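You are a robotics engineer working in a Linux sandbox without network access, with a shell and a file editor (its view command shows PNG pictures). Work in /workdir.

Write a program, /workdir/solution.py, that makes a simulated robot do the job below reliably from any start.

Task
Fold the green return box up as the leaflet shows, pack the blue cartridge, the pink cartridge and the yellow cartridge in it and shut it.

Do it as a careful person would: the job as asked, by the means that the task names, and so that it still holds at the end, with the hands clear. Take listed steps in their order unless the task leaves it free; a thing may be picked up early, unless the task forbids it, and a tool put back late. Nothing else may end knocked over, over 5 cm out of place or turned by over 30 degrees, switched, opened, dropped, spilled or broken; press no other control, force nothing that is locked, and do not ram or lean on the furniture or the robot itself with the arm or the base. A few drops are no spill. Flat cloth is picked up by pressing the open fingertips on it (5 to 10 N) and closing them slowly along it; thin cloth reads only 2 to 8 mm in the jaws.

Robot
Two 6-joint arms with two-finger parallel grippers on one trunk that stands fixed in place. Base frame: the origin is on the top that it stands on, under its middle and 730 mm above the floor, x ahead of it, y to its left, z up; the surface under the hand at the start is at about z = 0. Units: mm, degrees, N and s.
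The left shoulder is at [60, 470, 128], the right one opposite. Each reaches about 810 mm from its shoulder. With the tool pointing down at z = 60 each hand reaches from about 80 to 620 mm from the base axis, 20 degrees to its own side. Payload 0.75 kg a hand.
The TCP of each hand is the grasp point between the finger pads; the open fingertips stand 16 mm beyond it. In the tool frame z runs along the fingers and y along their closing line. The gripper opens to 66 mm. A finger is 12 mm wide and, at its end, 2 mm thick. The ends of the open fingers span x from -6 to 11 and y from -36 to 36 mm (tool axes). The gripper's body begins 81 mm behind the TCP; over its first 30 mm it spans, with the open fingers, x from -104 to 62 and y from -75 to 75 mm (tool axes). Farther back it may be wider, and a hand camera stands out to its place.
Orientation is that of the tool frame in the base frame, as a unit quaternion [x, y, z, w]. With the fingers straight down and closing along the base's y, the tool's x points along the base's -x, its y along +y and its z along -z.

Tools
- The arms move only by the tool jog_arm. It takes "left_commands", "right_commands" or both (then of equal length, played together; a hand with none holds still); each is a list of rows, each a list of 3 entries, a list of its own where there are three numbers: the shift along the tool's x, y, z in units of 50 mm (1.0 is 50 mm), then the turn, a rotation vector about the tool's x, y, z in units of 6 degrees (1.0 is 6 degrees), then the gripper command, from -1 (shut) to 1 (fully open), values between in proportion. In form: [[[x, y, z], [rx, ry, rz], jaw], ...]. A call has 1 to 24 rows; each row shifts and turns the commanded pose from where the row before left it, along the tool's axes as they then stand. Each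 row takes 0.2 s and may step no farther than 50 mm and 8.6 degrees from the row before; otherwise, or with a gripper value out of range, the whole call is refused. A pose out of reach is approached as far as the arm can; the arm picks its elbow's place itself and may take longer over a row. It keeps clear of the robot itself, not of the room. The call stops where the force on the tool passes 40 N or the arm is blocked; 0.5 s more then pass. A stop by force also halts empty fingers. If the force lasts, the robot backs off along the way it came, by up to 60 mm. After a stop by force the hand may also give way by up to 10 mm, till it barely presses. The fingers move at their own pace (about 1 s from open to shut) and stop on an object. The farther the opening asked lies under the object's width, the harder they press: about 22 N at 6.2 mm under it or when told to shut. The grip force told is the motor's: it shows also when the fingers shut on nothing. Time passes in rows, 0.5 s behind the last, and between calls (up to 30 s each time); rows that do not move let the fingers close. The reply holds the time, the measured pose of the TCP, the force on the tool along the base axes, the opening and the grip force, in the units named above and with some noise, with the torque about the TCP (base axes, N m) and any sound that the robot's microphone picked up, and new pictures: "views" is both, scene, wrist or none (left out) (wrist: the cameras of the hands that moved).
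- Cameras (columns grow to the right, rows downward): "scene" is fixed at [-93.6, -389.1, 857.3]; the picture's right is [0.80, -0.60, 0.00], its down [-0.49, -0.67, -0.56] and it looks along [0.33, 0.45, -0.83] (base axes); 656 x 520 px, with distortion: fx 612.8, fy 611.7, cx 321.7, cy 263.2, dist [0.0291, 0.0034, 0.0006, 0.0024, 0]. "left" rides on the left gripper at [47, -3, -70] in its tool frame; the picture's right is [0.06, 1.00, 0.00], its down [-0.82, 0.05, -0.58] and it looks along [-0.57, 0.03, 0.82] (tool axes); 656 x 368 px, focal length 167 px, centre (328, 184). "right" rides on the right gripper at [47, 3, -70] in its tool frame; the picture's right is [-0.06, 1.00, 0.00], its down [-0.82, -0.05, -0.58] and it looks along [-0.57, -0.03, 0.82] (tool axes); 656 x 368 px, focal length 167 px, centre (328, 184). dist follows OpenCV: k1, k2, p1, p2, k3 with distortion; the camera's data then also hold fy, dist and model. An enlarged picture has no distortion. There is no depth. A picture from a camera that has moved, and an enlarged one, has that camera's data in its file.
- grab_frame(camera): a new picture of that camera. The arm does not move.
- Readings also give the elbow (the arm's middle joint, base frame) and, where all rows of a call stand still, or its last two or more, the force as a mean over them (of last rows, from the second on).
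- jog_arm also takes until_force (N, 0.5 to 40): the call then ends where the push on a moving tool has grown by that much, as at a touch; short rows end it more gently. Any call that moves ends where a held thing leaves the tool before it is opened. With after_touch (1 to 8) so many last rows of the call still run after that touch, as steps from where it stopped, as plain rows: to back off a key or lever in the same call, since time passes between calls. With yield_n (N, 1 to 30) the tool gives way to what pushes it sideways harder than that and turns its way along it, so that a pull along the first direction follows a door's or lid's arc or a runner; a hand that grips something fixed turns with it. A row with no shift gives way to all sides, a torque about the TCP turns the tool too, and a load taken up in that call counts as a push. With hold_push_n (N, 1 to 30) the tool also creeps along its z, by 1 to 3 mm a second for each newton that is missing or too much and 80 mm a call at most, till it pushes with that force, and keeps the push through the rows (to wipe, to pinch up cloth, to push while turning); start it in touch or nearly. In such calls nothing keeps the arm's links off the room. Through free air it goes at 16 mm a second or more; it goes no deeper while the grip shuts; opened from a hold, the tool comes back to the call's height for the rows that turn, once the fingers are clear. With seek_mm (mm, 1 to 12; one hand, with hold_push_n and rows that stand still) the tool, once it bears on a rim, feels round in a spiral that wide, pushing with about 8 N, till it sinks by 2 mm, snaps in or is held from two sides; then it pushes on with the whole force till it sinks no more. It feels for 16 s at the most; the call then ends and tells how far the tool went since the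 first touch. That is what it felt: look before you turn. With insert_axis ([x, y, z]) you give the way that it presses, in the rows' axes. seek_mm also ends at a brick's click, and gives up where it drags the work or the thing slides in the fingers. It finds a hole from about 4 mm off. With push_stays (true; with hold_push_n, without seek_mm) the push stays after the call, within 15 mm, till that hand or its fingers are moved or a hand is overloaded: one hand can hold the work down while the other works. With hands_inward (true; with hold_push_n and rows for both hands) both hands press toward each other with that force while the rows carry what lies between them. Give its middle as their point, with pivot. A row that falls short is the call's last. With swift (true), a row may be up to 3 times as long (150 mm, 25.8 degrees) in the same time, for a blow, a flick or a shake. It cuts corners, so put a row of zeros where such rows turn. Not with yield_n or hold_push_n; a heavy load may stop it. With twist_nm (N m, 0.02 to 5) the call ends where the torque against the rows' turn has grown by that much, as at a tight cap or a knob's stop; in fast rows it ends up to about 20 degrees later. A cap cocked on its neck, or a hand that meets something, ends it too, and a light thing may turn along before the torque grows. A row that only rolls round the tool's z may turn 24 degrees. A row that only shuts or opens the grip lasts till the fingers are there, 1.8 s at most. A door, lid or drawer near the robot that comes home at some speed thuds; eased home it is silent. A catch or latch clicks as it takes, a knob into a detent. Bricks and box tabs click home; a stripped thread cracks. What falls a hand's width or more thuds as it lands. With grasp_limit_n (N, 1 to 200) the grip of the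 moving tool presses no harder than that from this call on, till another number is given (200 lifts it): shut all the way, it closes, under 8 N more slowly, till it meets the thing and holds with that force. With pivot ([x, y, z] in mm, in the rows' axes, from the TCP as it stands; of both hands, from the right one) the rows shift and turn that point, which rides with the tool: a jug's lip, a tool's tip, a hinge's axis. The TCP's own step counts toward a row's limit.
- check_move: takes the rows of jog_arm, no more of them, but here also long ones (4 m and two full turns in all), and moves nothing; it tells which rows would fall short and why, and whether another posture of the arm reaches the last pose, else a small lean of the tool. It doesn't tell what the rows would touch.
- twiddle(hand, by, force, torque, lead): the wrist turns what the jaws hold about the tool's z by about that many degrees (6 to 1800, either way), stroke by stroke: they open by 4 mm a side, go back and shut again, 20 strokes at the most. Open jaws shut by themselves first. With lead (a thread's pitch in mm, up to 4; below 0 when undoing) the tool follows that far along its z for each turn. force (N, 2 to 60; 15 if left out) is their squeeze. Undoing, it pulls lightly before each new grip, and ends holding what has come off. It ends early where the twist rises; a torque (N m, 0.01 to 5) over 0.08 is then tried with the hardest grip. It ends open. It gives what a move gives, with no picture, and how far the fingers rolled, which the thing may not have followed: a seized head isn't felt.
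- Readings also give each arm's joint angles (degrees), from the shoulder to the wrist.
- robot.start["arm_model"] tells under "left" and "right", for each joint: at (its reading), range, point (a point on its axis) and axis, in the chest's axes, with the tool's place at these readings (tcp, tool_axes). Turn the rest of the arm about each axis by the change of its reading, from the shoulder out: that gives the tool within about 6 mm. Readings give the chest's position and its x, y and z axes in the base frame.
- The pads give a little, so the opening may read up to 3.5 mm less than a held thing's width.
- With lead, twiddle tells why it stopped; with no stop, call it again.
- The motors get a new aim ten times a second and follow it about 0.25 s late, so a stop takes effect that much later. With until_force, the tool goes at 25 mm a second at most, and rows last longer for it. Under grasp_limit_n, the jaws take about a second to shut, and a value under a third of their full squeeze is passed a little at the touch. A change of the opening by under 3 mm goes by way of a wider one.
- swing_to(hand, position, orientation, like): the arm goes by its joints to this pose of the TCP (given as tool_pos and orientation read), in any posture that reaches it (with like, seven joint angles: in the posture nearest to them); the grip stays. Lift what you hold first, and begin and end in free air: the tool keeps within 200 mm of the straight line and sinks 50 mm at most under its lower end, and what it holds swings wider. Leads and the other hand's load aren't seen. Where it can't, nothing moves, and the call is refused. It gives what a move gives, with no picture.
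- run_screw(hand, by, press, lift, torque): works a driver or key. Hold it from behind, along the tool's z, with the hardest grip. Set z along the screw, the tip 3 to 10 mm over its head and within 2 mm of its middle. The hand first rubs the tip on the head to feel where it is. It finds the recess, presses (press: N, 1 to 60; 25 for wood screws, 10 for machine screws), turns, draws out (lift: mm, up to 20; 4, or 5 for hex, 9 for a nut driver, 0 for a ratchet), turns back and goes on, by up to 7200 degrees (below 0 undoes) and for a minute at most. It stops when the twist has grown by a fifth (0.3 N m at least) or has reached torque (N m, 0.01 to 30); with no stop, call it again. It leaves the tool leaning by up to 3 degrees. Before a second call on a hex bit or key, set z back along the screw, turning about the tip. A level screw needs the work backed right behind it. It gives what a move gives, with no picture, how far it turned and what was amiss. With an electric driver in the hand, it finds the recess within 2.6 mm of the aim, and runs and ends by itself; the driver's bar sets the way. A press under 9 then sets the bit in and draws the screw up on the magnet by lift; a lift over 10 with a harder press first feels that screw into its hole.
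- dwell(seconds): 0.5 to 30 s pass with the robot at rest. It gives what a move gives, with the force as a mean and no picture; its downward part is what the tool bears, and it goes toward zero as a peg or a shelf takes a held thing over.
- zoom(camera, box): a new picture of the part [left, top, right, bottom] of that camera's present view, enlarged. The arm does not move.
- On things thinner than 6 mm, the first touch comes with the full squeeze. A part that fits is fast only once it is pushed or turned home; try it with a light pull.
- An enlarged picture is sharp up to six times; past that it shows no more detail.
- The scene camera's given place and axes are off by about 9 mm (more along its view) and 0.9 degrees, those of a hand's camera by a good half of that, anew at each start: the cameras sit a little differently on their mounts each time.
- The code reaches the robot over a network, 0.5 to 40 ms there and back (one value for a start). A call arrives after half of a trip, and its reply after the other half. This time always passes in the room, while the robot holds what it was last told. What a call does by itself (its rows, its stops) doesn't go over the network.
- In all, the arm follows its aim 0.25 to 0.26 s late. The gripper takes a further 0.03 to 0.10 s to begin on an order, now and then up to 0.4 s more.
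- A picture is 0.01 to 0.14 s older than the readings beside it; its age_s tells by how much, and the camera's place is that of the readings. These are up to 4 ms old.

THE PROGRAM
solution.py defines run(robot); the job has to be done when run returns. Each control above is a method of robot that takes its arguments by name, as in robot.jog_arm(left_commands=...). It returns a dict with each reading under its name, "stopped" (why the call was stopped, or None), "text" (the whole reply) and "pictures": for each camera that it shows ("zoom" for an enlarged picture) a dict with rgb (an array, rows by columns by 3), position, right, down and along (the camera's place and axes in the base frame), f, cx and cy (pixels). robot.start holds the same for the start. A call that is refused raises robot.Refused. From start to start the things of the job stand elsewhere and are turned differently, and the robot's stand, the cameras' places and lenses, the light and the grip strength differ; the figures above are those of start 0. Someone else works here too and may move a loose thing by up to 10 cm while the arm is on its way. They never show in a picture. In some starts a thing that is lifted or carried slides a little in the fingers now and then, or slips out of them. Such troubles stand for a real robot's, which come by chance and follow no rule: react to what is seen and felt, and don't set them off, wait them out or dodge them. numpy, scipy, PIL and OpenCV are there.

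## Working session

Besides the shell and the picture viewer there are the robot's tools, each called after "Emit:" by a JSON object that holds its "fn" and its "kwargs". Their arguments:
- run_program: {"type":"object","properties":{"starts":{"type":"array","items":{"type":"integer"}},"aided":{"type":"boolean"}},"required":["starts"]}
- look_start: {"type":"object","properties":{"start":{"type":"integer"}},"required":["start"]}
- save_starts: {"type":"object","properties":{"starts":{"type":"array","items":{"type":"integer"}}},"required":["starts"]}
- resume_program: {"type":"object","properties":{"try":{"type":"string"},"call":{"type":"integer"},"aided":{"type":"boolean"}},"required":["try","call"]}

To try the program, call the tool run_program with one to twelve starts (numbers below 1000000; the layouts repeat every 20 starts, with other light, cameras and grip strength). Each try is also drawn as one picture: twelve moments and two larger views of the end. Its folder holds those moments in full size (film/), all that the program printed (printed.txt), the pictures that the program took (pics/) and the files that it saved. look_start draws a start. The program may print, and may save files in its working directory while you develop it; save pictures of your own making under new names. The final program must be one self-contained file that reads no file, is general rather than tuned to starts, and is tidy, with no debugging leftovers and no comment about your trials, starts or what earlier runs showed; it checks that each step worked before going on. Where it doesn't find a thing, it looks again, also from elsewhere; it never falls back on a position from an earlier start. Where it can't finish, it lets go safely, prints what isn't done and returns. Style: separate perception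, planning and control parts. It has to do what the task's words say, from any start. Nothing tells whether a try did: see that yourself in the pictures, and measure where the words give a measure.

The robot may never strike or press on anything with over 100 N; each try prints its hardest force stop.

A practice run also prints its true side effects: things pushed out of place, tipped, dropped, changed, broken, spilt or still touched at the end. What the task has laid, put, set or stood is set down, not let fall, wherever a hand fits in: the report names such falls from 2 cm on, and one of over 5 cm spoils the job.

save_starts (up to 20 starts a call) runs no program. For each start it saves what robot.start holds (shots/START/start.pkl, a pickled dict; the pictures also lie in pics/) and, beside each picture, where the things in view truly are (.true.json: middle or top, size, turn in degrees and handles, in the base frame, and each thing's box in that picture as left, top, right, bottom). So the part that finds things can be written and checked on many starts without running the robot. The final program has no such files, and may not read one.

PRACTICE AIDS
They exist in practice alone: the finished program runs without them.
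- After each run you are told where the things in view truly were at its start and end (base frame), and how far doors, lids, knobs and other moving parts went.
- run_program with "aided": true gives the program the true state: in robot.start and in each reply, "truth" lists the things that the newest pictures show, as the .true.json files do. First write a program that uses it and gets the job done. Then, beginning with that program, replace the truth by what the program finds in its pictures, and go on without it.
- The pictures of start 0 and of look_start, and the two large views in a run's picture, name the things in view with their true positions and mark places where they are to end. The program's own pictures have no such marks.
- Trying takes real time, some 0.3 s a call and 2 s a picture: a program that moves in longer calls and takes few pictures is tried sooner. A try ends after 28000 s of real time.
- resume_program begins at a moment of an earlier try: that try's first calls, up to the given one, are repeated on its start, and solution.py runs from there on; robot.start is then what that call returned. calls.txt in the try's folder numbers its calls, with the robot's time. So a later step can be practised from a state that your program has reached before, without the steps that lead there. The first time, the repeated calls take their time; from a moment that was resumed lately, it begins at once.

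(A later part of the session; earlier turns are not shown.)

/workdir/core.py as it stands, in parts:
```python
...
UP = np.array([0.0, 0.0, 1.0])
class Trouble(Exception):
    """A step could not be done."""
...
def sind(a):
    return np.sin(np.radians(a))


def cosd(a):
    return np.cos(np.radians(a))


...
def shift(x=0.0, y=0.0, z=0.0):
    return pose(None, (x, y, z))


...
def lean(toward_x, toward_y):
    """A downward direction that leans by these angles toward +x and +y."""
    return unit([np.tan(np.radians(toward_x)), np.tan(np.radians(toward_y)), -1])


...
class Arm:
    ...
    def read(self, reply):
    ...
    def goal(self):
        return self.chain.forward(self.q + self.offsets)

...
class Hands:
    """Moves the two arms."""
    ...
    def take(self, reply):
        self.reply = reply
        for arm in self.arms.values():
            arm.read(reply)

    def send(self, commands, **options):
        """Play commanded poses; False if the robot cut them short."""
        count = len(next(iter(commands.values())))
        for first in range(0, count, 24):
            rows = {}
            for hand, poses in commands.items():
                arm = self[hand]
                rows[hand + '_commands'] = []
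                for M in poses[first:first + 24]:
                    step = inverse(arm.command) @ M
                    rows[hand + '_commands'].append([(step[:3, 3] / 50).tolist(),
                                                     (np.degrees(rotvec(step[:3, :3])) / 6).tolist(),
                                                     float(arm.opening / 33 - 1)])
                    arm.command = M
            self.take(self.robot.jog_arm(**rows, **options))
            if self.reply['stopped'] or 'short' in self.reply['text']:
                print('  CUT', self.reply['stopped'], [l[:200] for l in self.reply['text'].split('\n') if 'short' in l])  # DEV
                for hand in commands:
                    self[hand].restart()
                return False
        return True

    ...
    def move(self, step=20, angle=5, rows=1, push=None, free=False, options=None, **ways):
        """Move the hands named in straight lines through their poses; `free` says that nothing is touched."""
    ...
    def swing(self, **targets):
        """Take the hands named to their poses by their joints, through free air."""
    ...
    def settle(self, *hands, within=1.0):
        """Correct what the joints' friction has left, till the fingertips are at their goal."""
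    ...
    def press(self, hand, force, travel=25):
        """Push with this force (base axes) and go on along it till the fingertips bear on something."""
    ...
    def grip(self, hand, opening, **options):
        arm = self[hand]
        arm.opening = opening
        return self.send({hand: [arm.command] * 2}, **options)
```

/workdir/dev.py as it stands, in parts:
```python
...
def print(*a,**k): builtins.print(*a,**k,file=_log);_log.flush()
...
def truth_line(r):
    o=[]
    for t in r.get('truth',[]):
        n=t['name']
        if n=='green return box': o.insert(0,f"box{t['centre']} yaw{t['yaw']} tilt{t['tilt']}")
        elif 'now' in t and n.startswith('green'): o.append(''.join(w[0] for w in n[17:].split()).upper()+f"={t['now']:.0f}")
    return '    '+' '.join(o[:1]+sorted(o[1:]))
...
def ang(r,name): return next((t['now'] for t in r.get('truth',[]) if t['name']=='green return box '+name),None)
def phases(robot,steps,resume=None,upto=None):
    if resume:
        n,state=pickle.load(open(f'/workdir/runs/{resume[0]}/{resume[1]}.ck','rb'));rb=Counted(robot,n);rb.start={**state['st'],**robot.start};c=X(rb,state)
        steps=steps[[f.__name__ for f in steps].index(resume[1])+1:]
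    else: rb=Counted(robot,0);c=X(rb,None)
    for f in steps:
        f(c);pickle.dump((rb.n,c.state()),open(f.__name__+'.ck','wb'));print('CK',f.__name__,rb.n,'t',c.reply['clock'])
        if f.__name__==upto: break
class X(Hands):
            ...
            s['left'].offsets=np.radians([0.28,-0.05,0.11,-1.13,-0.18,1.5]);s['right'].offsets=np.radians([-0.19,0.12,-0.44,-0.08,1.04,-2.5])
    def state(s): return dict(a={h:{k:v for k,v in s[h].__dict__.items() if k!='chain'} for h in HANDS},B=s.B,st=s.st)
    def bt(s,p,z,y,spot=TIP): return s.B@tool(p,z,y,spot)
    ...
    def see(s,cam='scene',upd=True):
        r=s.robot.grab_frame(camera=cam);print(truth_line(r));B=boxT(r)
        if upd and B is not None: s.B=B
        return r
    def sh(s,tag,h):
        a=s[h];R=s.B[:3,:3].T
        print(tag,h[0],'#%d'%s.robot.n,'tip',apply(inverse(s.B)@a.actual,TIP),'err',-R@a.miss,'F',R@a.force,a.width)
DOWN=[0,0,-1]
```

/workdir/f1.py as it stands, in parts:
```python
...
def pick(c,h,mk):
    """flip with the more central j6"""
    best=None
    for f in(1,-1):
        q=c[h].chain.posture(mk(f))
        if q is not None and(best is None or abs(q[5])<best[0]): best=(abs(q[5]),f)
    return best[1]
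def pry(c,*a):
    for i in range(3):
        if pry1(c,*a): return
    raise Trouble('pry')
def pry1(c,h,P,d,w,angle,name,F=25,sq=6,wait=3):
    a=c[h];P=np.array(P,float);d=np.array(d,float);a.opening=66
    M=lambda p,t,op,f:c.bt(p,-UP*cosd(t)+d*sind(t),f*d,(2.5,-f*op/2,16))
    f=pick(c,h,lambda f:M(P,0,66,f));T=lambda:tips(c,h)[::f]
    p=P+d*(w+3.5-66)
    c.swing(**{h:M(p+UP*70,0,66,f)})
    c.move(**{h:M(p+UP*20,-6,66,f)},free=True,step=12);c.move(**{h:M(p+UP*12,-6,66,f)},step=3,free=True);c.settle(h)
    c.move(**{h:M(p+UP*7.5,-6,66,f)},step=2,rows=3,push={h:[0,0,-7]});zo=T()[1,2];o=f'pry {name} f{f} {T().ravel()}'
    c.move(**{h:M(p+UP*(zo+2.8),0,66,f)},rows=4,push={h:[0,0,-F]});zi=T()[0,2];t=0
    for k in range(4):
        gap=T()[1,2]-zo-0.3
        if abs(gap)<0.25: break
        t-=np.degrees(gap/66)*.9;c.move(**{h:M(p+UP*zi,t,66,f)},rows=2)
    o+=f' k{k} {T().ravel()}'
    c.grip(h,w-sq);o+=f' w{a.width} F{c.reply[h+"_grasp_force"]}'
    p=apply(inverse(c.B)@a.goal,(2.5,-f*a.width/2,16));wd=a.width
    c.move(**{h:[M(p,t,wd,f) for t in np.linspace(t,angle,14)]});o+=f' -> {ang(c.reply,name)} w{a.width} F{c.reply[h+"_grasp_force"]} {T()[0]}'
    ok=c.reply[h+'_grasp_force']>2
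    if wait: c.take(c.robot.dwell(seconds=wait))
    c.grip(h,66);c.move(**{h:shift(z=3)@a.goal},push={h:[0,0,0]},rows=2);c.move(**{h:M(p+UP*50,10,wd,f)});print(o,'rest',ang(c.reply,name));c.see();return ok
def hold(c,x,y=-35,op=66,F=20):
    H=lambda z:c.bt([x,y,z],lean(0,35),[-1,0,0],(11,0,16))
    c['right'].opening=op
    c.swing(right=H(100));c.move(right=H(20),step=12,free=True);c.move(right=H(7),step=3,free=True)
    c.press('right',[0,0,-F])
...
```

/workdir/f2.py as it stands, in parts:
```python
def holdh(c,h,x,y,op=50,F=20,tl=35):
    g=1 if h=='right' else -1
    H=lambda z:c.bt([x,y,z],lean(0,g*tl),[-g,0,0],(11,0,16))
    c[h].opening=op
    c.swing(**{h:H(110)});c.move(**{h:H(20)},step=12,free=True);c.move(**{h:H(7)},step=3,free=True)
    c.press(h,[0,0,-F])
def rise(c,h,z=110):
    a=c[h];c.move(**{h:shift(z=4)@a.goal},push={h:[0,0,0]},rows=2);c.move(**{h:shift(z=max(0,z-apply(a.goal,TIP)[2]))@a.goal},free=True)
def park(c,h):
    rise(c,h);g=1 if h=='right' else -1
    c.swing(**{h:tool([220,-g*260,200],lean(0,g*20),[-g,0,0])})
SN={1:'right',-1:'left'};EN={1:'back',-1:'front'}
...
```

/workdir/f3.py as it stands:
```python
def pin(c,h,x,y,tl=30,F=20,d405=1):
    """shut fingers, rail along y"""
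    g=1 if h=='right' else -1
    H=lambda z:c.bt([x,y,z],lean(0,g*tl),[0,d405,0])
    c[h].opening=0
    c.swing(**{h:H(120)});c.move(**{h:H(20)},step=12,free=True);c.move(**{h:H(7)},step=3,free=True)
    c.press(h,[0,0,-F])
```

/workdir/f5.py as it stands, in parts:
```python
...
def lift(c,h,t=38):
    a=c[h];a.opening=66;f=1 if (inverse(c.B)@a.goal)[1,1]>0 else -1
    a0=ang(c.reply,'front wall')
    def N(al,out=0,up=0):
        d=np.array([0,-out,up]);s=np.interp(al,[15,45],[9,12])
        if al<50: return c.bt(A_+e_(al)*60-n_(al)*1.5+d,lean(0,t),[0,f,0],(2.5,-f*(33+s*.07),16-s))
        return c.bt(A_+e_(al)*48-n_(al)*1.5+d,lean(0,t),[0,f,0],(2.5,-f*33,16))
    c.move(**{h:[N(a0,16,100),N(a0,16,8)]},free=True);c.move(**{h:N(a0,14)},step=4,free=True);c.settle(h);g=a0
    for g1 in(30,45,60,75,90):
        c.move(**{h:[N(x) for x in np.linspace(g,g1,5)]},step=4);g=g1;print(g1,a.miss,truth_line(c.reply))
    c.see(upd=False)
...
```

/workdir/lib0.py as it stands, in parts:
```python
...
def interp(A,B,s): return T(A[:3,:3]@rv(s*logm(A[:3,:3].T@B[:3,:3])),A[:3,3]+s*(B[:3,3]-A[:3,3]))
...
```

Emit:
{"fn": "resume_program", "kwargs": {"try": "043_start13", "call": 244, "aided": true}}

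```text
start 13: the program ran to its end; ended at 438 s after 18 calls; force stops 0; side effects: none; picture: runs/044_start13/film.png
truly, at the start (base frame, mm): green return box middle [295.0, 174.0, 2.0], turned -7.0 degrees; blue cartridge middle [189.0, -112.0, 8.0], turned 153.0 degrees; green return box inside top [295.0, 176.0, 3.0], turned -7.0 degrees; pink cartridge middle [448.0, -62.0, 8.0], turned 85.0 degrees; yellow cartridge middle [424.0, -152.0, 8.0], turned 16.0 degrees; green return box right side middle [404.0, 160.0, 2.0], turned to -0.0 degrees (shut 90.0, open 0.0); green return box right front ear middle [393.0, 73.0, 2.0], turned to -0.0 degrees (shut 90.0, open 0.0); green return box right back ear middle [415.0, 247.0, 2.0], turned to 0.0 degrees (shut 90.0, open 0.0); green return box front wall middle [283.0, 84.0, 2.0], turned to -0.0 degrees (shut 90.0, open 0.0); green return box back wall middle [306.0, 264.0, 2.0], turned to -0.0 degrees (shut 90.0, open 0.0); green return box wall top middle [279.0, 52.0, 2.0], turned to -0.0 degrees (shut 90.0, open 0.0); green return box inner wall middle [275.0, 20.0, 2.0], turned to -0.0 degrees (shut 90.0, open 0.0); green return box right lid wing middle [414.0, 340.0, 2.0], turned to 0.0 degrees (shut 90.0, open 0.0); green return box lid middle [316.0, 349.0, 2.0], turned to -0.0 degrees (shut 90.0, open 0.0); leaflet middle [598.0, 319.0, 133.0], turned -88.0 degrees; green return box left side middle [185.0, 187.0, 2.0], turned to -0.0 degrees (shut 90.0, open 0.0)
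truly, at the end (base frame, mm): green return box middle [198.0, 79.0, 2.0], turned -3.0 degrees; blue cartridge middle [154.0, -188.0, 8.0], turned 174.0 degrees; green return box inside top [198.0, 81.0, 3.0], turned -3.0 degrees; pink cartridge middle [448.0, -62.0, 8.0], turned 85.0 degrees; yellow cartridge middle [424.0, -152.0, 8.0], turned 16.0 degrees; green return box wall top middle [194.0, 21.0, 60.0], turned to 89.6 degrees (shut 90.0, open 0.0); green return box inner wall middle [195.0, 25.0, 31.0], turned to 89.7 degrees (shut 90.0, open 0.0); green return box front wall middle [194.0, 18.0, 31.0], turned to 89.5 degrees (shut 90.0, open 0.0); green return box right back ear middle [253.0, 137.0, 31.0], turned to 85.0 degrees (shut 90.0, open 0.0); green return box right front ear middle [247.0, 18.0, 31.0], turned to 89.6 degrees (shut 90.0, open 0.0); green return box left front ear middle [142.0, 24.0, 31.0], turned to 89.6 degrees (shut 90.0, open 0.0); green return box left back ear middle [149.0, 144.0, 31.0], turned to 83.5 degrees (shut 90.0, open 0.0); green return box back wall middle [203.0, 170.0, 2.0], turned to -0.0 degrees (shut 90.0, open 0.0); green return box lid middle [207.0, 255.0, 2.0], turned to 0.0 degrees (shut 90.0, open 0.0); green return box right side middle [279.0, 75.0, 31.0], turned to 89.6 degrees (shut 90.0, open 0.0); green return box left side middle [116.0, 84.0, 31.0], turned to 89.9 degrees (shut 90.0, open 0.0)
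truly, parts that move: green return box right side turns from 90 (shut) to 0 (open) degrees: -0 at the start, -0 to 90 on the way, 89.6 at the end; green return box right front ear turns from 90 (shut) to 0 (open) degrees: -0 at the start, -0 to 97.5 on the way, 89.6 at the end; green return box right back ear turns from 90 (shut) to 0 (open) degrees: 0 at the start, 0 to 85.8 on the way, 85 at the end; green return box front wall turns from 90 (shut) to 0 (open) degrees: -0 at the start, -0 to 90.7 on the way, 89.5 at the end; green return box back wall turns from 90 (shut) to 0 (open) degrees: -0 at the start, -0.9 to 0.1 on the way, -0 at the end; green return box wall top turns from 90 (shut) to 0 (open) degrees: -0 at the start, -0 to 96.5 on the way, 89.6 at the end; green return box inner wall turns from 90 (shut) to 0 (open) degrees: -0 at the start, -0 to 109.8 on the way, 89.7 at the end; green return box right lid wing turns from 90 (shut) to 0 (open) degrees: 0 at the start, 0 to 0.2 on the way, 0.2 at the end
```

```bash
cd /workdir; ./last; ./lg; cat $(./last)/printed.txt | tail -5; ls $(./last)/pics
```

```text
/workdir/runs/044_start13
5 [0.1 -56.2 69.1] [-0.6 -0.9 1.5] box[198, 79, 2] yaw-3 FW=90 IW=103 LFE=90 LS=90 RFE=90 RS=90 WT=76
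 # 255 ['heard: click, click']
12 [0.4 -55.4 62.9] [-0.5 2.1 10. ] box[198, 79, 2] yaw-3 FW=90 IW=98 LFE=90 LS=90 RFE=90 RS=90 WT=81
20 [0.5 -55. 61.9] [0.5 3. 15.6] box[198, 79, 2] yaw-3 FW=90 IW=92 LFE=90 LS=90 RFE=90 RS=90 WT=88
28 [0.5 -55. 61.7] [-1.9 -2.6 21. ] box[198, 79, 2] yaw-3 FW=90 IW=90 LFE=90 LS=90 RFE=90 RS=90 WT=90
clock: 436.2
left_tool_pos: [213.6, 184.4, 115.6]
left_orientation: [0.036, 0.934, -0.356, -0.016]
left_contact_force: [0.3, -2.6, -0.2]
left_torque: [0, 0.04, 0.04]
left_gripper_width: 0
left_grasp_force: 24.5
left_joint angles: [42.9, -15.6, 0, 139.8, 53.7, 40.6, 0.9]
left_elbow: [43.5, 483.8, 433.1]
right_tool_pos: [194, 23.7, 76.5]
right_orientation: [0.742, 0.67, 0.005, -0.005]
right_contact_force: [-1.9, -2.6, 21]
right_torque: [0.06, 0.07, -0.01]
right_gripper_width: 0.4
right_grasp_force: 24.4
right_joint angles: [74.7, 33.9, 0, 69.1, 0.3, 76.2, 170.5]
right_elbow: [119.3, -262.2, 343.5]
right joints allow a turn about the tool's z of: [0, -340]
chest position: [-0.1, -0.1, 128]
chest axes: [[1, 0, 0.0001], [0, 1, 0], [-0.0001, 0, 1]]
stops so far: 1, the hardest at 46 N | box[198, 79, 2] yaw-3 FW=90 IW=90 LFE=90 LS=90 RFE=90 RS=90 WT=90
[{'name': 'green return box', 'centre': [198, 79, 2], 'size': [163, 123, 3], 'yaw': -3, 'tilt': 0, 'foot_top_z': [0, 3]}, {'name': 'blue cartridge', 'centre': [154, -188, 8], 'size': [66, 39, 16], 'yaw': 174, 'tilt': 0, 'foot_top_z': [0, 16]}, {'name': 'green return box inside', 'top': [198, 81, 3],
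CK top 262 t 438.3
290_scene.json
290_scene.png
308_scene.json
308_scene.png
```

```bash
cd /workdir
python - <<'E'
s=open('f1.py').read()
a=s.index('def pry1');b=s.index('def hold(')
p=s[a:b].replace('a.opening=66','O=min(66,w+7);a.opening=O').replace(',66,f)',',O,f)').replace('w+3.5-66','w+3.5-O').replace('gap/66','gap/O').replace('c.grip(h,66)','c.grip(h,min(66,O+4))')
open('f1.py','w').write(s[:a]+p+s[b:])
E
cat > f6.py <<'E'
def fold(c,h,P,d,w,t0,t1,name,hold=8,tl=15,op=30):
    a=c[h];P=np.array(P,float)+UP*1.5;d=np.array(d,float);a.opening=op
    s=min(13,w*sind(t0)-2);z=-UP*cosd(tl)-d*sind(tl)
    def M(t,f,out=0,up=0):
        r=d*cosd(t)+UP*sind(t);n=-d*sind(t)+UP*cosd(t)
        if t<90-tl: return c.bt(P+r*(w-2)-n*1.5+d*out+UP*up,z,f*d,(2.5,f*(op/2+1),16-s))
        return c.bt(P+r*(w-2-s)-n*2+d*out+UP*up,z,f*d,(2.5,f*op/2,16))
    f=pick(c,h,lambda f:M(t0,f))
    c.move(**{h:shift(z=max(0,85-a.goal[2,3]))@a.goal});c.swing(**{h:M(t0,f,9,75)});c.move(**{h:M(t0,f,9,10)},free=True);c.move(**{h:M(t0,f,9)},step=4,free=True);c.settle(h)
    ts=np.linspace(t0,t1,int((t1-t0)/6)+2);tr=a.trim.copy()
    c.move(**{h:[M(t0,f,4)]+[M(t,f) for t in ts]});o=f'{ang(c.reply,name)} {a.miss}';c.settle(h);o+=f' {ang(c.reply,name)} {a.miss}'
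    c.take(c.robot.dwell(seconds=hold));o+=truth_line(c.reply);a.trim=tr
    c.move(**{h:[M(t,f) for t in np.linspace(t1,t1*.5,8)[1:]]+[M(t1*.5,f,8,0),M(t1*.5,f,8,40)]})
    print('fold',name,t1,o,'rest',ang(c.reply,name))
def carry(c,h,dy):
    a=c[h];a.opening=30;M=lambda z:c.bt(np.array([0,-58,z]),DOWN,[0,1,0])
    f=pick(c,h,lambda f:c.bt(np.array([0,-58,60]),DOWN,[0,f,0]));M=lambda z:c.bt(np.array([0,-58,z]),DOWN,[0,f,0])
    c.swing(**{h:M(110)});c.move(**{h:M(35)},step=8,free=True);c.settle(h);c.grip(h,0);c.move(**{h:shift(y=dy)@a.goal},step=12);c.settle(h);c.grip(h,30);rise(c,h);c.see()
E
cat > e7.py <<'E'
def top(c): pass
def moved(c): carry(c,'right',-130)
def flap(c):
    c.see();pry(c,'left',[0,232.6,0],[0,1,0],49,40,'lid flap');holdh(c,'right',0,135);c.see()
    fold(c,'left',[0,232.6,0],[0,1,0],49,ang(c.reply,'lid flap') or 17,176,'lid flap',tl=25);rise(c,'left');rise(c,'right');c.see()
def wings(c):
    for s in(1,-1):
        n=SN[s]+' lid wing';pry(c,'left',[76.7*s,192,0],[s,0,0],50.3,40,n)
    for s in(1,-1):
        n=SN[s]+' lid wing';holdh(c,'right',-20*s,130);c.see()
        fold(c,'left',[76.7*s,192,0],[s,0,0],50.3,ang(c.reply,n) or 17,158,n);rise(c,'left');rise(c,'right',40)
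    park(c,'right');c.see()
def run(robot): phases(robot,[top,moved,flap,wings],('044_start13','top'))
E
./mk f1.py f2.py f3.py f4.py f5.py f6.py e7.py
```

```text
(no output)
```

Emit:
{"fn": "resume_program", "kwargs": {"try": "044_start13", "call": 262, "aided": true}}

```text
start 13: the program crashed; ended at 620 s after 125 calls; force stops 0; side effects: none; picture: runs/045_start13/film.png
truly, at the start (base frame, mm): green return box middle [295.0, 174.0, 2.0], turned -7.0 degrees; blue cartridge middle [189.0, -112.0, 8.0], turned 153.0 degrees; green return box inside top [295.0, 176.0, 3.0], turned -7.0 degrees; pink cartridge middle [448.0, -62.0, 8.0], turned 85.0 degrees; yellow cartridge middle [424.0, -152.0, 8.0], turned 16.0 degrees; green return box right side middle [404.0, 160.0, 2.0], turned to -0.0 degrees (shut 90.0, open 0.0); green return box right front ear middle [393.0, 73.0, 2.0], turned to -0.0 degrees (shut 90.0, open 0.0); green return box right back ear middle [415.0, 247.0, 2.0], turned to 0.0 degrees (shut 90.0, open 0.0); green return box front wall middle [283.0, 84.0, 2.0], turned to -0.0 degrees (shut 90.0, open 0.0); green return box back wall middle [306.0, 264.0, 2.0], turned to -0.0 degrees (shut 90.0, open 0.0); green return box wall top middle [279.0, 52.0, 2.0], turned to -0.0 degrees (shut 90.0, open 0.0); green return box inner wall middle [275.0, 20.0, 2.0], turned to -0.0 degrees (shut 90.0, open 0.0); green return box right lid wing middle [414.0, 340.0, 2.0], turned to 0.0 degrees (shut 90.0, open 0.0); green return box lid middle [316.0, 349.0, 2.0], turned to -0.0 degrees (shut 90.0, open 0.0); leaflet middle [598.0, 319.0, 133.0], turned -88.0 degrees; green return box left side middle [185.0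, 187.0, 2.0], turned to -0.0 degrees (shut 90.0, open 0.0)
truly, at the end (base frame, mm): green return box middle [229.0, -52.0, 2.0], turned 6.0 degrees; blue cartridge middle [154.0, -188.0, 8.0], turned 174.0 degrees; pink cartridge middle [448.0, -62.0, 8.0], turned 85.0 degrees; yellow cartridge middle [424.0, -152.0, 8.0], turned 16.0 degrees; green return box left lid wing middle [112.0, 116.0, 2.0], turned to 0.3 degrees (shut 90.0, open 0.0); green return box lid middle [210.0, 124.0, 2.0], turned to 0.0 degrees (shut 90.0, open 0.0); green return box lid flap middle [201.0, 204.0, 6.0], turned to 9.6 degrees (shut 90.0, open 0.0); green return box left back ear middle [170.0, 4.0, 31.0], turned to 83.3 degrees (shut 90.0, open 0.0); green return box back wall middle [219.0, 39.0, 2.0], turned to -0.0 degrees (shut 90.0, open 0.0); green return box left side middle [148.0, -61.0, 31.0], turned to 89.8 degrees (shut 90.0, open 0.0); green return box right lid wing middle [304.0, 137.0, 12.0], turned to 28.9 degrees (shut 90.0, open 0.0); green return box right back ear middle [274.0, 15.0, 31.0], turned to 84.8 degrees (shut 90.0, open 0.0); green return box left front ear middle [183.0, -115.0, 31.0], turned to 89.6 degrees (shut 90.0, open 0.0); green return box wall top middle [235.0, -110.0, 60.0], turned to 88.5 degrees (shut 90.0, open 0.0); green return box right side middle [310.0, -43.0, 31.0], turned to 89.5 degrees (shut 90.0, open 0.0); green return box inner wall middle [235.0, -106.0, 31.0], turned to 90.8 degrees (shut 90.0, open 0.0)
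truly, parts that move: green return box right side turns from 90 (shut) to 0 (open) degrees: -0 at the start, -0 to 89.6 on the way, 89.5 at the end; green return box right front ear turns from 90 (shut) to 0 (open) degrees: -0 at the start, -0 to -0 on the way, -0 at the end; green return box right back ear turns from 90 (shut) to 0 (open) degrees: 0 at the start, 0 to 85 on the way, 84.8 at the end; green return box front wall turns from 90 (shut) to 0 (open) degrees: -0 at the start, -0 to 90.4 on the way, 89.5 at the end; green return box back wall turns from 90 (shut) to 0 (open) degrees: -0 at the start, -0.1 to -0 on the way, -0 at the end; green return box wall top turns from 90 (shut) to 0 (open) degrees: -0 at the start, -0 to 89.6 on the way, 88.5 at the end; green return box inner wall turns from 90 (shut) to 0 (open) degrees: -0 at the start, -0 to 103.1 on the way, 90.8 at the end; green return box right lid wing turns from 90 (shut) to 0 (open) degrees: 0 at the start, 0 to 56.6 on the way, 28.9 at the end
Traceback (most recent call last):
  File "solution.py", line 607, in run
    def run(robot): phases(robot,[top,moved,flap,wings],('044_start13','top'))
                    ~~~~~~^^^^^^^^^^^^^^^^^^^^^^^^^^^^^^^^^^^^^^^^^^^^^^^^^^^^
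  File "solution.py", line 397, in phases
    f(c);pickle.dump((rb.n,c.state()),open(f.__name__+'.ck','wb'));print('CK',f.__name__,rb.n,'t',c.reply['clock'])
    ~^^^
  File "solution.py", line 602, in wings
    n=SN[s]+' lid wing';pry(c,'left',[76.7*s,192,0],[s,0,0],50.3,40,n)
                        ~~~^^^^^^^^^^^^^^^^^^^^^^^^^^^^^^^^^^^^^^^^^^^
  File "solution.py", line 431, in pry
    raise Trouble('pry')
<run_path>.Trouble: pry
```

```bash
cd /workdir && sed -i 's/s\/ tilt0\/\/g/s\/ tilt0\/\/g; s\/ \\(FW\\|IW\\|WT\\|[LR]FE\\|[LR]S\\)=90\/\/g/' lg; ./last; ./lg; cat $(./last)/printed.txt | tail -5; ls $(./last)/pics
```

```text
/workdir/runs/045_start13
 box[198, -51, 2] yaw-3 IW=91 WT=89
CK moved 278 t 459.3 | box[198, -51, 2] yaw-3 IW=91 WT=89
pry lid flap f1 [0.1 229.5 6.4 0.1 285.2 0.9] k1 [-0. 229.5 3.8 0.3 285.6 1.2] w46.9 F11.9 -> 43.2 w44.9 F6.4 [0.5 233. 6.3] rest 20.2 | box[200, -58, 2] yaw-3 IW=91 LF=20 WT=89 | box[199, -58, 2] yaw-3 IW=91 LF=20
fold lid flap 176 8.4 [-6.5 1.2 -2.6] 8.4 [-0.4 0.5 0.8] box[199, -58, 2] yaw-3 IW=91 LF=8 rest 8.4 | box[199, -58, 2] yaw-3 IW=91 LF=8 WT=88
CK flap 317 t 522.6
pry right lid wing f1 [72.9 193.1 7.3 129.4 193. 1.2] k1 [72.9 192.9 3.6 129.9 192.9 1.5] w48.4 F12.5 -> 10.9 w42.4 F0.1 [90.5 201.9 4.8] rest 10.9 | box[220, -54, 2] yaw3 IW=91 LF=10 RLW=11 WT=88
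pry right lid wing f1 [72.9 194.2 6.9 129.3 194.1 1. ] k1 [72. 194. 3.7 129.5 194. 1.2] w47.6 F9.1 -> 56.4 w45.2 F6.2 [79.8 194.1 5. ] rest 28.9 | box[229, -52, 2] yaw6 IW=91 LF=10 RLW=29 WT=88
 CUT None ['left hand out of reach, approached as far as the arm can: row 2 (row 2: the arm would meet the other arm; short by 14 mm and 1 degrees)']
 CUT stopped in row 10 (left hand): the arm was blocked (hand on the other arm); the commanded pose is now the measured one []
 CUT None ['left hand out of reach, approached as far as the arm can: row 5 (row 5: the arm would meet the other arm; short by 4 mm and 0 degrees)']
 CUT None ['left hand out of reach, approached as far as the arm can: row 5 (row 5: the arm would meet the other arm; short by 3 mm and 1 degrees)']
 CUT stopped in row 3 (left hand): the arm was blocked (hand on the other arm); the commanded pose is now the measured one []
pry left lid wing f-1 [1.7 202.3 34.4 -53.9 191.5 27.6] k0 [-12.3 204.8 32.6 -68.3 195.3 28. ] w44 F0 -> 0.3 w44 F0.1 [-15.4 198.7 39.1] rest 0.3 | box[229, -52, 2] yaw6 IW=91 LF=10 RLW=29 WT=88
 CUT None ['left hand out of reach, approached as far as the arm can: row 4 (row 4: the arm would meet the other arm; short by 12 mm and 2 degrees)']
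 CUT None ['left hand out of reach, approached as far as the arm can: row 1 (row 1: the arm would meet the other arm; short by 9 mm and 2 degrees)']
 CUT None ['left hand out of reach, approached as far as the arm can: row 1 (row 1: the arm would meet the other arm; short by 13 mm and 3 degrees)']
 CUT None ['left hand out of reach, approached as far as the arm can: row 1 (row 1: the arm would meet the other arm; short by 13 mm and 3 degrees)']
 CUT None ['left hand out of reach, approached as far as the arm can: row 1 (row 1: the arm would meet the other arm; short by 20 mm and 2 degrees)']
 CUT None ['left hand out of reach, approached as far as the arm can: row 1 (row 1: the arm would meet the other arm; short by 24 mm and 3 degrees)']
 CUT None ['left hand out of reach, approached as far as the arm can: row 1 (row 1: the arm would meet the other arm; short by 27 mm and 3 degrees)']
 CUT None ['left hand out of reach, approached as far as the arm can: row 1 (row 1: the arm would meet the other arm; short by 25 mm and 3 degrees)']
 CUT None ['left hand out of reach, approached as far as the arm can: row 1 (row 1: the arm would meet the other arm; short by 24 mm and 3 degrees)']
 CUT None ['left hand out of reach, approached as far as the arm can: row 1 (row 1: the arm would meet the other arm; short by 13 mm and 4 degrees)']
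 CUT None ['left hand out of reach, approached as far as the arm can: row 1 (row 1: the arm would meet the other arm; short by 13 mm and 2 degrees)']
 CUT None ['left hand out of reach, approached as far as the arm can: row 1 (row 1: the arm would meet the other arm; short by 10 mm and 1 degrees)']
pry left lid wing f-1 [-17. 201. 83.7 -73.7 196.5 87.9] k3 [-17.5 201.3 83.5 -74.1 196.7 87.7] w44.1 F0.1 -> 0.3 w44.1 F0 [-24.4 201. 84.1] rest 0.3 | box[229, -52, 2] yaw6 IW=91 LF=10 RLW=29 WT=88
 CUT None ['left hand out of reach, approached as far as the arm can: row 1 (row 1: the arm would meet the other arm; short by 14 mm and 3 degrees)']
 CUT None ['left hand out of reach, approached as far as the arm can: row 1 (row 1: the arm would meet the other arm; short by 7 mm and 2 degrees)']
 CUT None ['left hand out of reach, approached as far as the arm can: row 1 (row 1: the arm would meet the other arm; short by 12 mm and 3 degrees)']
 CUT None ['left hand out of reach, approached as far as the arm can: row 1 (row 1: the arm would meet the other arm; short by 12 mm and 2 degrees)']
 CUT None ['left hand out of reach, approached as far as the arm can: row 1 (row 1: the arm would meet the other arm; short by 16 mm and 2 degrees)']
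 CUT None ['left hand out of reach, approached as far as the arm can: row 1 (row 1: the arm would meet the other arm; short by 14 mm and 4 degrees)']
 CUT None ['left hand out of reach, approached as far as the arm can: row 1 (row 1: the arm would meet the other arm; short by 16 mm and 2 degrees)']
 CUT None ['left hand out of reach, approached as far as the arm can: row 1 (row 1: the arm would meet the other arm; short by 31 mm and 2 degrees)']
pry left lid wing f-1 [-33.4 195.5 101.2 -90.1 195.4 106.9] k0 [-33.8 195.4 101.3 -90.5 195.4 107. ] w44.2 F0 -> 0.3 w44.2 F0.1 [-41. 195.8 102.4] rest 0.3 | box[229, -52, 2] yaw6 IW=91 LF=10 RLW=29 WT=88
    n=SN[s]+' lid wing';pry(c,'left',[76.7*s,192,0],[s,0,0],50.3,40,n)
                        ~~~^^^^^^^^^^^^^^^^^^^^^^^^^^^^^^^^^^^^^^^^^^^
  File "solution.py", line 431, in pry
    raise Trouble('pry')
<run_path>.Trouble: pry
310_scene.json
310_scene.png
326_scene.json
326_scene.png
327_scene.json
327_scene.png
341_scene.json
341_scene.png
347_scene.json
347_scene.png
366_scene.json
366_scene.png
380_scene.json
380_scene.png
395_scene.json
395_scene.png
408_scene.json
408_scene.png
424_scene.json
424_scene.png
436_scene.json
436_scene.png
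```

```bash
cd /workdir && python - <<'E'
s=open('f6.py').read()
s=s.replace("c.swing(**{h:M(t0,f,9,75)});c.move(**{h:M(t0,f,9,10)},free=True);c.move(**{h:M(t0,f,9)},step=4,free=True)","u=9+s*sind(tl);c.swing(**{h:M(t0,f,u,75)});c.move(**{h:M(t0,f,u,10)},free=True);c.move(**{h:M(t0,f,u)},step=4,free=True)")
open('f6.py','w').write(s)
s=open('e7.py').read()
s=s.replace("rise(c,'left');rise(c,'right');c.see()","rise(c,'left');park(c,'right');c.see()").replace("[top,moved,flap,wings],('044_start13','top')","[moved,flap,wings],('045_start13','moved')")
open('e7.py','w').write(s)
s=open('core.py').read()
s=s.replace("[l[:200] for l","[l[60:160] for l")
open('core.py','w').write(s)
s=open('dev.py').read()
s=s.replace("""        f(c);pickle""","""        try: f(c)
        except Trouble as e: print('TROUBLE',e);c.see();return
        pickle""").replace("    def state(s)","""    def send(s,*a,**k):
        ok=Hands.send(s,*a,**k);s.cuts=getattr(s,'cuts',0)+(not ok)
        if s.cuts>5: raise Trouble('cuts')
        return ok
    def state(s)""")
open('dev.py','w').write(s)
E
./mk f1.py f2.py f3.py f4.py f5.py f6.py e7.py
```

```text
(no output)
```

Emit:
{"fn": "resume_program", "kwargs": {"try": "045_start13", "call": 278, "aided": true}}

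```text
start 13: the program ran to its end; ended at 623 s after 104 calls; force stops 2, the hardest at 41 N; side effects: none; picture: runs/046_start13/film.png
truly, at the start (base frame, mm): green return box middle [295.0, 174.0, 2.0], turned -7.0 degrees; blue cartridge middle [189.0, -112.0, 8.0], turned 153.0 degrees; green return box inside top [295.0, 176.0, 3.0], turned -7.0 degrees; pink cartridge middle [448.0, -62.0, 8.0], turned 85.0 degrees; yellow cartridge middle [424.0, -152.0, 8.0], turned 16.0 degrees; green return box right side middle [404.0, 160.0, 2.0], turned to -0.0 degrees (shut 90.0, open 0.0); green return box right front ear middle [393.0, 73.0, 2.0], turned to -0.0 degrees (shut 90.0, open 0.0); green return box right back ear middle [415.0, 247.0, 2.0], turned to 0.0 degrees (shut 90.0, open 0.0); green return box front wall middle [283.0, 84.0, 2.0], turned to -0.0 degrees (shut 90.0, open 0.0); green return box back wall middle [306.0, 264.0, 2.0], turned to -0.0 degrees (shut 90.0, open 0.0); green return box wall top middle [279.0, 52.0, 2.0], turned to -0.0 degrees (shut 90.0, open 0.0); green return box inner wall middle [275.0, 20.0, 2.0], turned to -0.0 degrees (shut 90.0, open 0.0); green return box right lid wing middle [414.0, 340.0, 2.0], turned to 0.0 degrees (shut 90.0, open 0.0); green return box lid middle [316.0, 349.0, 2.0], turned to -0.0 degrees (shut 90.0, open 0.0); leaflet middle [598.0, 319.0, 133.0], turned -88.0 degrees; green return box left side middle [185.0, 187.0, 2.0], turned to -0.0 degrees (shut 90.0, open 0.0)
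truly, at the end (base frame, mm): green return box middle [199.0, -52.0, 2.0], turned -1.0 degrees; blue cartridge middle [154.0, -188.0, 8.0], turned 174.0 degrees; green return box inside top [199.0, -51.0, 3.0], turned -1.0 degrees; pink cartridge middle [448.0, -62.0, 8.0], turned 85.0 degrees; yellow cartridge middle [424.0, -152.0, 8.0], turned 16.0 degrees; green return box left lid wing middle [107.0, 129.0, 9.0], turned to 20.1 degrees (shut 90.0, open 0.0); green return box lid flap middle [205.0, 176.0, 26.0], turned to 100.5 degrees (shut 90.0, open 0.0); green return box lid middle [204.0, 124.0, 2.0], turned to 0.0 degrees (shut 90.0, open 0.0); green return box back wall middle [202.0, 39.0, 2.0], turned to -0.0 degrees (shut 90.0, open 0.0); green return box right back ear middle [253.0, 7.0, 31.0], turned to 84.7 degrees (shut 90.0, open 0.0); green return box left back ear middle [149.0, 11.0, 31.0], turned to 83.2 degrees (shut 90.0, open 0.0); green return box right lid wing middle [300.0, 124.0, 9.0], turned to 20.8 degrees (shut 90.0, open 0.0); green return box right side middle [281.0, -54.0, 31.0], turned to 89.5 degrees (shut 90.0, open 0.0); green return box left side middle [118.0, -50.0, 31.0], turned to 89.8 degrees (shut 90.0, open 0.0); green return box wall top middle [198.0, -111.0, 60.0], turned to 88.5 degrees (shut 90.0, open 0.0); green return box inner wall middle [198.0, -107.0, 31.0], turned to 90.8 degrees (shut 90.0, open 0.0)
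truly, parts that move: green return box right side turns from 90 (shut) to 0 (open) degrees: -0 at the start, -0 to 89.6 on the way, 89.5 at the end; green return box right front ear turns from 90 (shut) to 0 (open) degrees: -0 at the start, -0 to -0 on the way, -0 at the end; green return box right back ear turns from 90 (shut) to 0 (open) degrees: 0 at the start, 0 to 85 on the way, 84.7 at the end; green return box front wall turns from 90 (shut) to 0 (open) degrees: -0 at the start, -0 to 89.9 on the way, 89.5 at the end; green return box back wall turns from 90 (shut) to 0 (open) degrees: -0 at the start, -0.7 to -0 on the way, -0 at the end; green return box wall top turns from 90 (shut) to 0 (open) degrees: -0 at the start, -0 to 89.6 on the way, 88.5 at the end; green return box inner wall turns from 90 (shut) to 0 (open) degrees: -0 at the start, -0 to 90.9 on the way, 90.8 at the end; green return box right lid wing turns from 90 (shut) to 0 (open) degrees: 0 at the start, -0.2 to 44 on the way, 20.8 at the end
```

```bash
cd /workdir; ./last; ./lg; cat $(./last)/printed.txt | tail -5
```

```text
/workdir/runs/046_start13
 box[198, -51, 2] yaw-3 IW=91 WT=89
pry lid flap f1 [-0.8 229.5 6.7 -0.3 285.7 0.8] k1 [-0.5 229.9 3.7 -0.3 285.8 1. ] w46.5 F12.2 -> 43.3 w44.6 F9.4 [-0. 233.6 6.6] rest 20.3 | box[199, -56, 2] yaw-3 IW=91 LF=20 WT=89 | box[199, -56, 2] yaw-3 IW=91 LF=20
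 CUT stopped in row 2 (left hand): the force on the tool passed its limit at 41 N (the readings are from after the stop); the commanded pose is now the measured one []
fold lid flap 176 172 [-3.8 -0.6 -3.3] 172 [0. 0. 0.] box[199, -57, 2] yaw-3 IW=91 LF=171 rest 102.9 | box[198, -44, 2] yaw-2 IW=91 LF=103 WT=88
CK flap 318 t 526.9
pry right lid wing f1 [73. 192.9 9.6 129.6 192.9 3.6] k0 [71.5 193. 4.1 129.3 192.8 3.9] w46.1 F3.9 -> 0.2 w42.6 F0 [76.7 193. 4.8] rest 0.5 | box[199, -47, 2] yaw-2 IW=91 LF=101 WT=88
pry right lid wing f1 [72. 193.5 7.5 129.1 193.7 1.3] k1 [71.7 193.8 3.7 129.5 194.1 1.5] w48.8 F15.3 -> 44 w47 F18.1 [75.8 192.1 4.6] rest 20.8 | box[197, -49, 2] yaw-1 IW=91 LF=101 RLW=21 WT=88
pry left lid wing f-1 [-74. 192.6 7.5 -130.4 192.7 1.8] k2 [-73.8 192.8 4. -130.3 193.3 1.9] w51.1 F19.3 -> 42.4 w47 F17.2 [-76.4 192. 5.3] rest 20.1 | box[199, -52, 2] yaw-1 IW=91 LF=100 LLW=20 RLW=21 WT=88
 CUT stopped in row 3 (right hand): the force on the tool passed its limit at 40 N (the readings are from after the stop) (hand on the other arm); the commanded pose is now the measured one [] | box[199, -52, 2] yaw-1 IW=91 LF=100 LLW=20 WT=88
 CUT None ['w 2 (row 2: the arm would meet the other arm; short by 18 mm and 0 degrees)']
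 CUT None ['w 1 (row 1: the arm would meet the other arm; short by 24 mm and 2 degrees)']
 CUT None ['w 1 (row 1: the arm would meet the other arm; short by 15 mm and 3 degrees)']
 CUT None ['w 1 (row 1: the arm would meet the other arm; short by 25 mm and 2 degrees)']
TROUBLE cuts | box[199, -52, 2] yaw-1 IW=91 LF=100 LLW=20 WT=88
```

```bash
cd /workdir && cat > e7.py <<'E'
def flap(c): pass
def wings(c):
    for s in(1,-1):
        n=SN[s]+' lid wing';pry(c,'left',[76.7*s,192,0],[s,0,0],50.3,40,n)
    c.swing(left=c.bt([100,230,120],DOWN,[1,0,0]))
    for s in(1,-1):
        n=SN[s]+' lid wing';holdh(c,'right',-20*s,128);c.see()
        fold(c,'left',[76.7*s,192,0],[s,0,0],50.3,ang(c.reply,n) or 20,158,n);rise(c,'left');rise(c,'right',40)
    park(c,'right');c.see()
def run(robot): phases(robot,[flap,wings],('046_start13','flap'))
E
./mk f1.py f2.py f3.py f4.py f5.py f6.py e7.py
```

```text
(no output)
```

Emit:
{"fn": "resume_program", "kwargs": {"try": "046_start13", "call": 318, "aided": true}}

```text
start 13: the program ran to its end; ended at 703 s after 108 calls; force stops 1, the hardest at 41 N; side effects: none; picture: runs/047_start13/film.png
truly, at the start (base frame, mm): green return box middle [295.0, 174.0, 2.0], turned -7.0 degrees; blue cartridge middle [189.0, -112.0, 8.0], turned 153.0 degrees; green return box inside top [295.0, 176.0, 3.0], turned -7.0 degrees; pink cartridge middle [448.0, -62.0, 8.0], turned 85.0 degrees; yellow cartridge middle [424.0, -152.0, 8.0], turned 16.0 degrees; green return box right side middle [404.0, 160.0, 2.0], turned to -0.0 degrees (shut 90.0, open 0.0); green return box right front ear middle [393.0, 73.0, 2.0], turned to -0.0 degrees (shut 90.0, open 0.0); green return box right back ear middle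 [415.0, 247.0, 2.0], turned to 0.0 degrees (shut 90.0, open 0.0); green return box front wall middle [283.0, 84.0, 2.0], turned to -0.0 degrees (shut 90.0, open 0.0); green return box back wall middle [306.0, 264.0, 2.0], turned to -0.0 degrees (shut 90.0, open 0.0); green return box wall top middle [279.0, 52.0, 2.0], turned to -0.0 degrees (shut 90.0, open 0.0); green return box inner wall middle [275.0, 20.0, 2.0], turned to -0.0 degrees (shut 90.0, open 0.0); green return box right lid wing middle [414.0, 340.0, 2.0], turned to 0.0 degrees (shut 90.0, open 0.0); green return box lid middle [316.0, 349.0, 2.0], turned to -0.0 degrees (shut 90.0, open 0.0); leaflet middle [598.0, 319.0, 133.0], turned -88.0 degrees; green return box left side middle [185.0, 187.0, 2.0], turned to -0.0 degrees (shut 90.0, open 0.0)
truly, at the end (base frame, mm): green return box middle [205.0, -49.0, 2.0], turned -2.0 degrees; blue cartridge middle [154.0, -188.0, 8.0], turned 174.0 degrees; green return box inside top [206.0, -47.0, 3.0], turned -2.0 degrees; pink cartridge middle [448.0, -62.0, 8.0], turned 85.0 degrees; yellow cartridge middle [424.0, -152.0, 8.0], turned 16.0 degrees; green return box left lid wing middle [137.0, 133.0, 22.0], turned to 92.4 degrees (shut 90.0, open 0.0); green return box lid flap middle [215.0, 178.0, 25.0], turned to 101.7 degrees (shut 90.0, open 0.0); green return box lid middle [213.0, 127.0, 2.0], turned to 0.0 degrees (shut 90.0, open 0.0); green return box left back ear middle [156.0, 15.0, 31.0], turned to 83.2 degrees (shut 90.0, open 0.0); green return box back wall middle [209.0, 42.0, 2.0], turned to -0.1 degrees (shut 90.0, open 0.0); green return box right lid wing middle [288.0, 127.0, 22.0], turned to 94.6 degrees (shut 90.0,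 open 0.0); green return box left side middle [124.0, -46.0, 31.0], turned to 89.7 degrees (shut 90.0, open 0.0); green return box right back ear middle [260.0, 10.0, 31.0], turned to 84.7 degrees (shut 90.0, open 0.0); green return box wall top middle [203.0, -108.0, 60.0], turned to 88.4 degrees (shut 90.0, open 0.0); green return box front wall middle [203.0, -111.0, 31.0], turned to 89.5 degrees (shut 90.0, open 0.0); green return box right front ear middle [255.0, -110.0, 31.0], turned to 89.6 degrees (shut 90.0, open 0.0)
truly, parts that move: green return box right side turns from 90 (shut) to 0 (open) degrees: -0 at the start, -0 to 89.6 on the way, 89.4 at the end; green return box right front ear turns from 90 (shut) to 0 (open) degrees: -0 at the start, -0 to 89.6 on the way, 89.6 at the end; green return box right back ear turns from 90 (shut) to 0 (open) degrees: 0 at the start, 0 to 85 on the way, 84.7 at the end; green return box front wall turns from 90 (shut) to 0 (open) degrees: -0 at the start, -0 to 89.5 on the way, 89.5 at the end; green return box back wall turns from 90 (shut) to 0 (open) degrees: -0 at the start, -0.1 to -0 on the way, -0.1 at the end; green return box wall top turns from 90 (shut) to 0 (open) degrees: -0 at the start, -0 to 88.6 on the way, 88.4 at the end; green return box inner wall turns from 90 (shut) to 0 (open) degrees: -0 at the start, -0 to 90.8 on the way, 90.8 at the end; green return box right lid wing turns from 90 (shut) to 0 (open) degrees: 0 at the start, -0.2 to 159.9 on the way, 94.6 at the end
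```

```bash
cd /workdir; ./last; ./lg; cat $(./last)/printed.txt | tail -5
```

```text
/workdir/runs/047_start13
pry right lid wing f1 [74.7 193.2 9.2 131.5 193. 3.8] k0 [73.6 193.4 3.9 131. 193.5 4.1] w45.7 F3.8 -> 0.2 w43.1 F0 [74.4 193. 4.7] rest 0.5 | box[205, -45, 2] yaw-2 LF=102 WT=88
pry right lid wing f1 [72. 192.6 7.2 129.2 192.5 1.4] k1 [72.1 192.7 3.7 130.1 192.7 1.6] w48.4 F11.7 -> 44 w46.9 F17.9 [76.7 191.7 4.8] rest 20.9 | box[203, -46, 2] yaw-1 LF=102 RLW=21 WT=88
pry left lid wing f-1 [-73.5 194.2 7.8 -129.7 193.6 1.8] k2 [-73.3 194.4 4.2 -129.8 194.4 1.9] w51.1 F22.9 -> 42.6 w46.6 F17.7 [-76.9 193.2 5.3] rest 17.1 | box[204, -52, 2] yaw-3 LF=102 LLW=17 RLW=21 WT=88 | box[204, -52, 2] yaw-3 IW=91 LF=102 LLW=17 RLW=21
fold right lid wing 158 150.4 [-4. -3.5 -2.5] 159.4 [1.7 1.9 0.3] box[205, -50, 2] yaw-2 IW=91 LF=102 LLW=17 RLW=159 RS=89 rest 94.6 | box[205, -49, 2] yaw-2 IW=91 LF=102 LLW=17 RS=89
fold left lid wing 158 161.2 [1. 8.7 1.6] 157.4 [-1.3 0.1 -1.5] box[205, -50, 2] yaw-2 IW=91 LF=102 LLW=158 RS=89 rest 92.4 | box[205, -49, 2] yaw-2 LF=102 LLW=92 RLW=95 WT=88
CK wings 426 t 703.2
```

```bash
cd /workdir
cat > f7.py <<'E'
u_=lambda b:np.array([0,cosd(b),sind(b)]);m_=lambda b:np.array([0,sind(b),-cosd(b)])
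def lidp(be,la,v): return np.array([0,61.5,1.5])+58.2*u_(be)+v*u_(be+la)
def horn(c,h,y=-51,F=15):
    a=c[h];a.opening=0;f=pick(c,h,lambda f:c.bt([0,y,61],lean(0,55),[0,f,0]));H=lambda z:c.bt([0,y,z],lean(0,55),[0,f,0])
    c.swing(**{h:H(120)});c.move(**{h:H(75)},step=12,free=True);c.move(**{h:H(66)},step=3,free=True);c.settle(h);c.press(h,[0,0,-F]);c.sh('horn',h)
def lidup(c,h,be=25):
    a=c[h];g=ang(c.reply,'lid flap') or 102;a.opening=26
    def M(b,f,r=32):
        return c.bt(lidp(b,b*.15,112.9)+u_(b*1.15+g)*r,-u_(b*.8+g),f*m_(b*.8+g))
    f=pick(c,h,lambda f:M(0,f));c.swing(**{h:M(0,f,90)});c.move(**{h:M(0,f)},step=8,free=True);c.settle(h);c.grip(h,0,grasp_limit_n=12)
    c.move(**{h:[M(b,f) for b in np.linspace(0,be,10)[1:]]});print(a.width,a.miss,truth_line(c.reply));c.take(c.robot.dwell(seconds=4))
    c.move(**{h:[M(b,f) for b in np.linspace(be,be*.6,4)[1:]]});c.grip(h,26,grasp_limit_n=200);c.move(**{h:M(be*.6,f,90)});c.see()
def lidpush(c,h,rows,first=False,v=100):
    a=c[h];a.opening=0
    def M(be,la,f,out=0,up=0):
        b=be+la;d=np.array([0,out,up]);t=np.interp(b,[120,180],[48,30])
        if b<62: return c.bt(lidp(be,la,112.9)+m_(b)*1.5+d,lean(0,-t),[0,f,0],(2.5,f*7,1))
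        return c.bt(lidp(be,la,v)+m_(b)*2+d,lean(0,-t),[0,f,0])
    if first:
        g=ang(c.reply,'back wall'),ang(c.reply,'lid');c.f=f=pick(c,h,lambda f:M(*g,f));c.swing(**{h:M(*g,f,25,60)});c.move(**{h:M(*g,f,25)},free=True,step=8);c.g=g
    for g in rows:
        c.move(**{h:[M(*x,c.f) for x in np.linspace(c.g,g,6)]},step=8);c.g=g;print(g,a.miss,truth_line(c.reply))
E
cat > e7.py <<'E'
def wings(c): pass
def up(c):
    horn(c,'right');c.see();lidup(c,'left')
def shut(c):
    c.take(c.see()|{k:v for k,v in c.reply.items() if k!='truth'})
    lidpush(c,'left',[(35,8),(60,8),(90,8),(90,25),(90,40),(90,55),(90,62),(90,68),(90,75)],True);c.see(upd=False)
    a=c['right'];c.move(right=shift(z=2)@a.goal,push={'right':[0,0,0]},rows=2);c.move(right=a.goal@shift(z=-40));c.see(upd=False)
    lidpush(c,'left',[(90,83),(90,90)]);c.press('left',[0,0,-8],8);c.take(c.robot.dwell(seconds=8));c.see(upd=False);rise(c,'left',150);c.see();c.robot.dwell(seconds=20);c.see()
def run(robot): phases(robot,[wings,up,shut],('047_start13','wings'))
E
./mk f1.py f2.py f3.py f4.py f5.py f6.py f7.py e7.py
```

```text
(no output)
```

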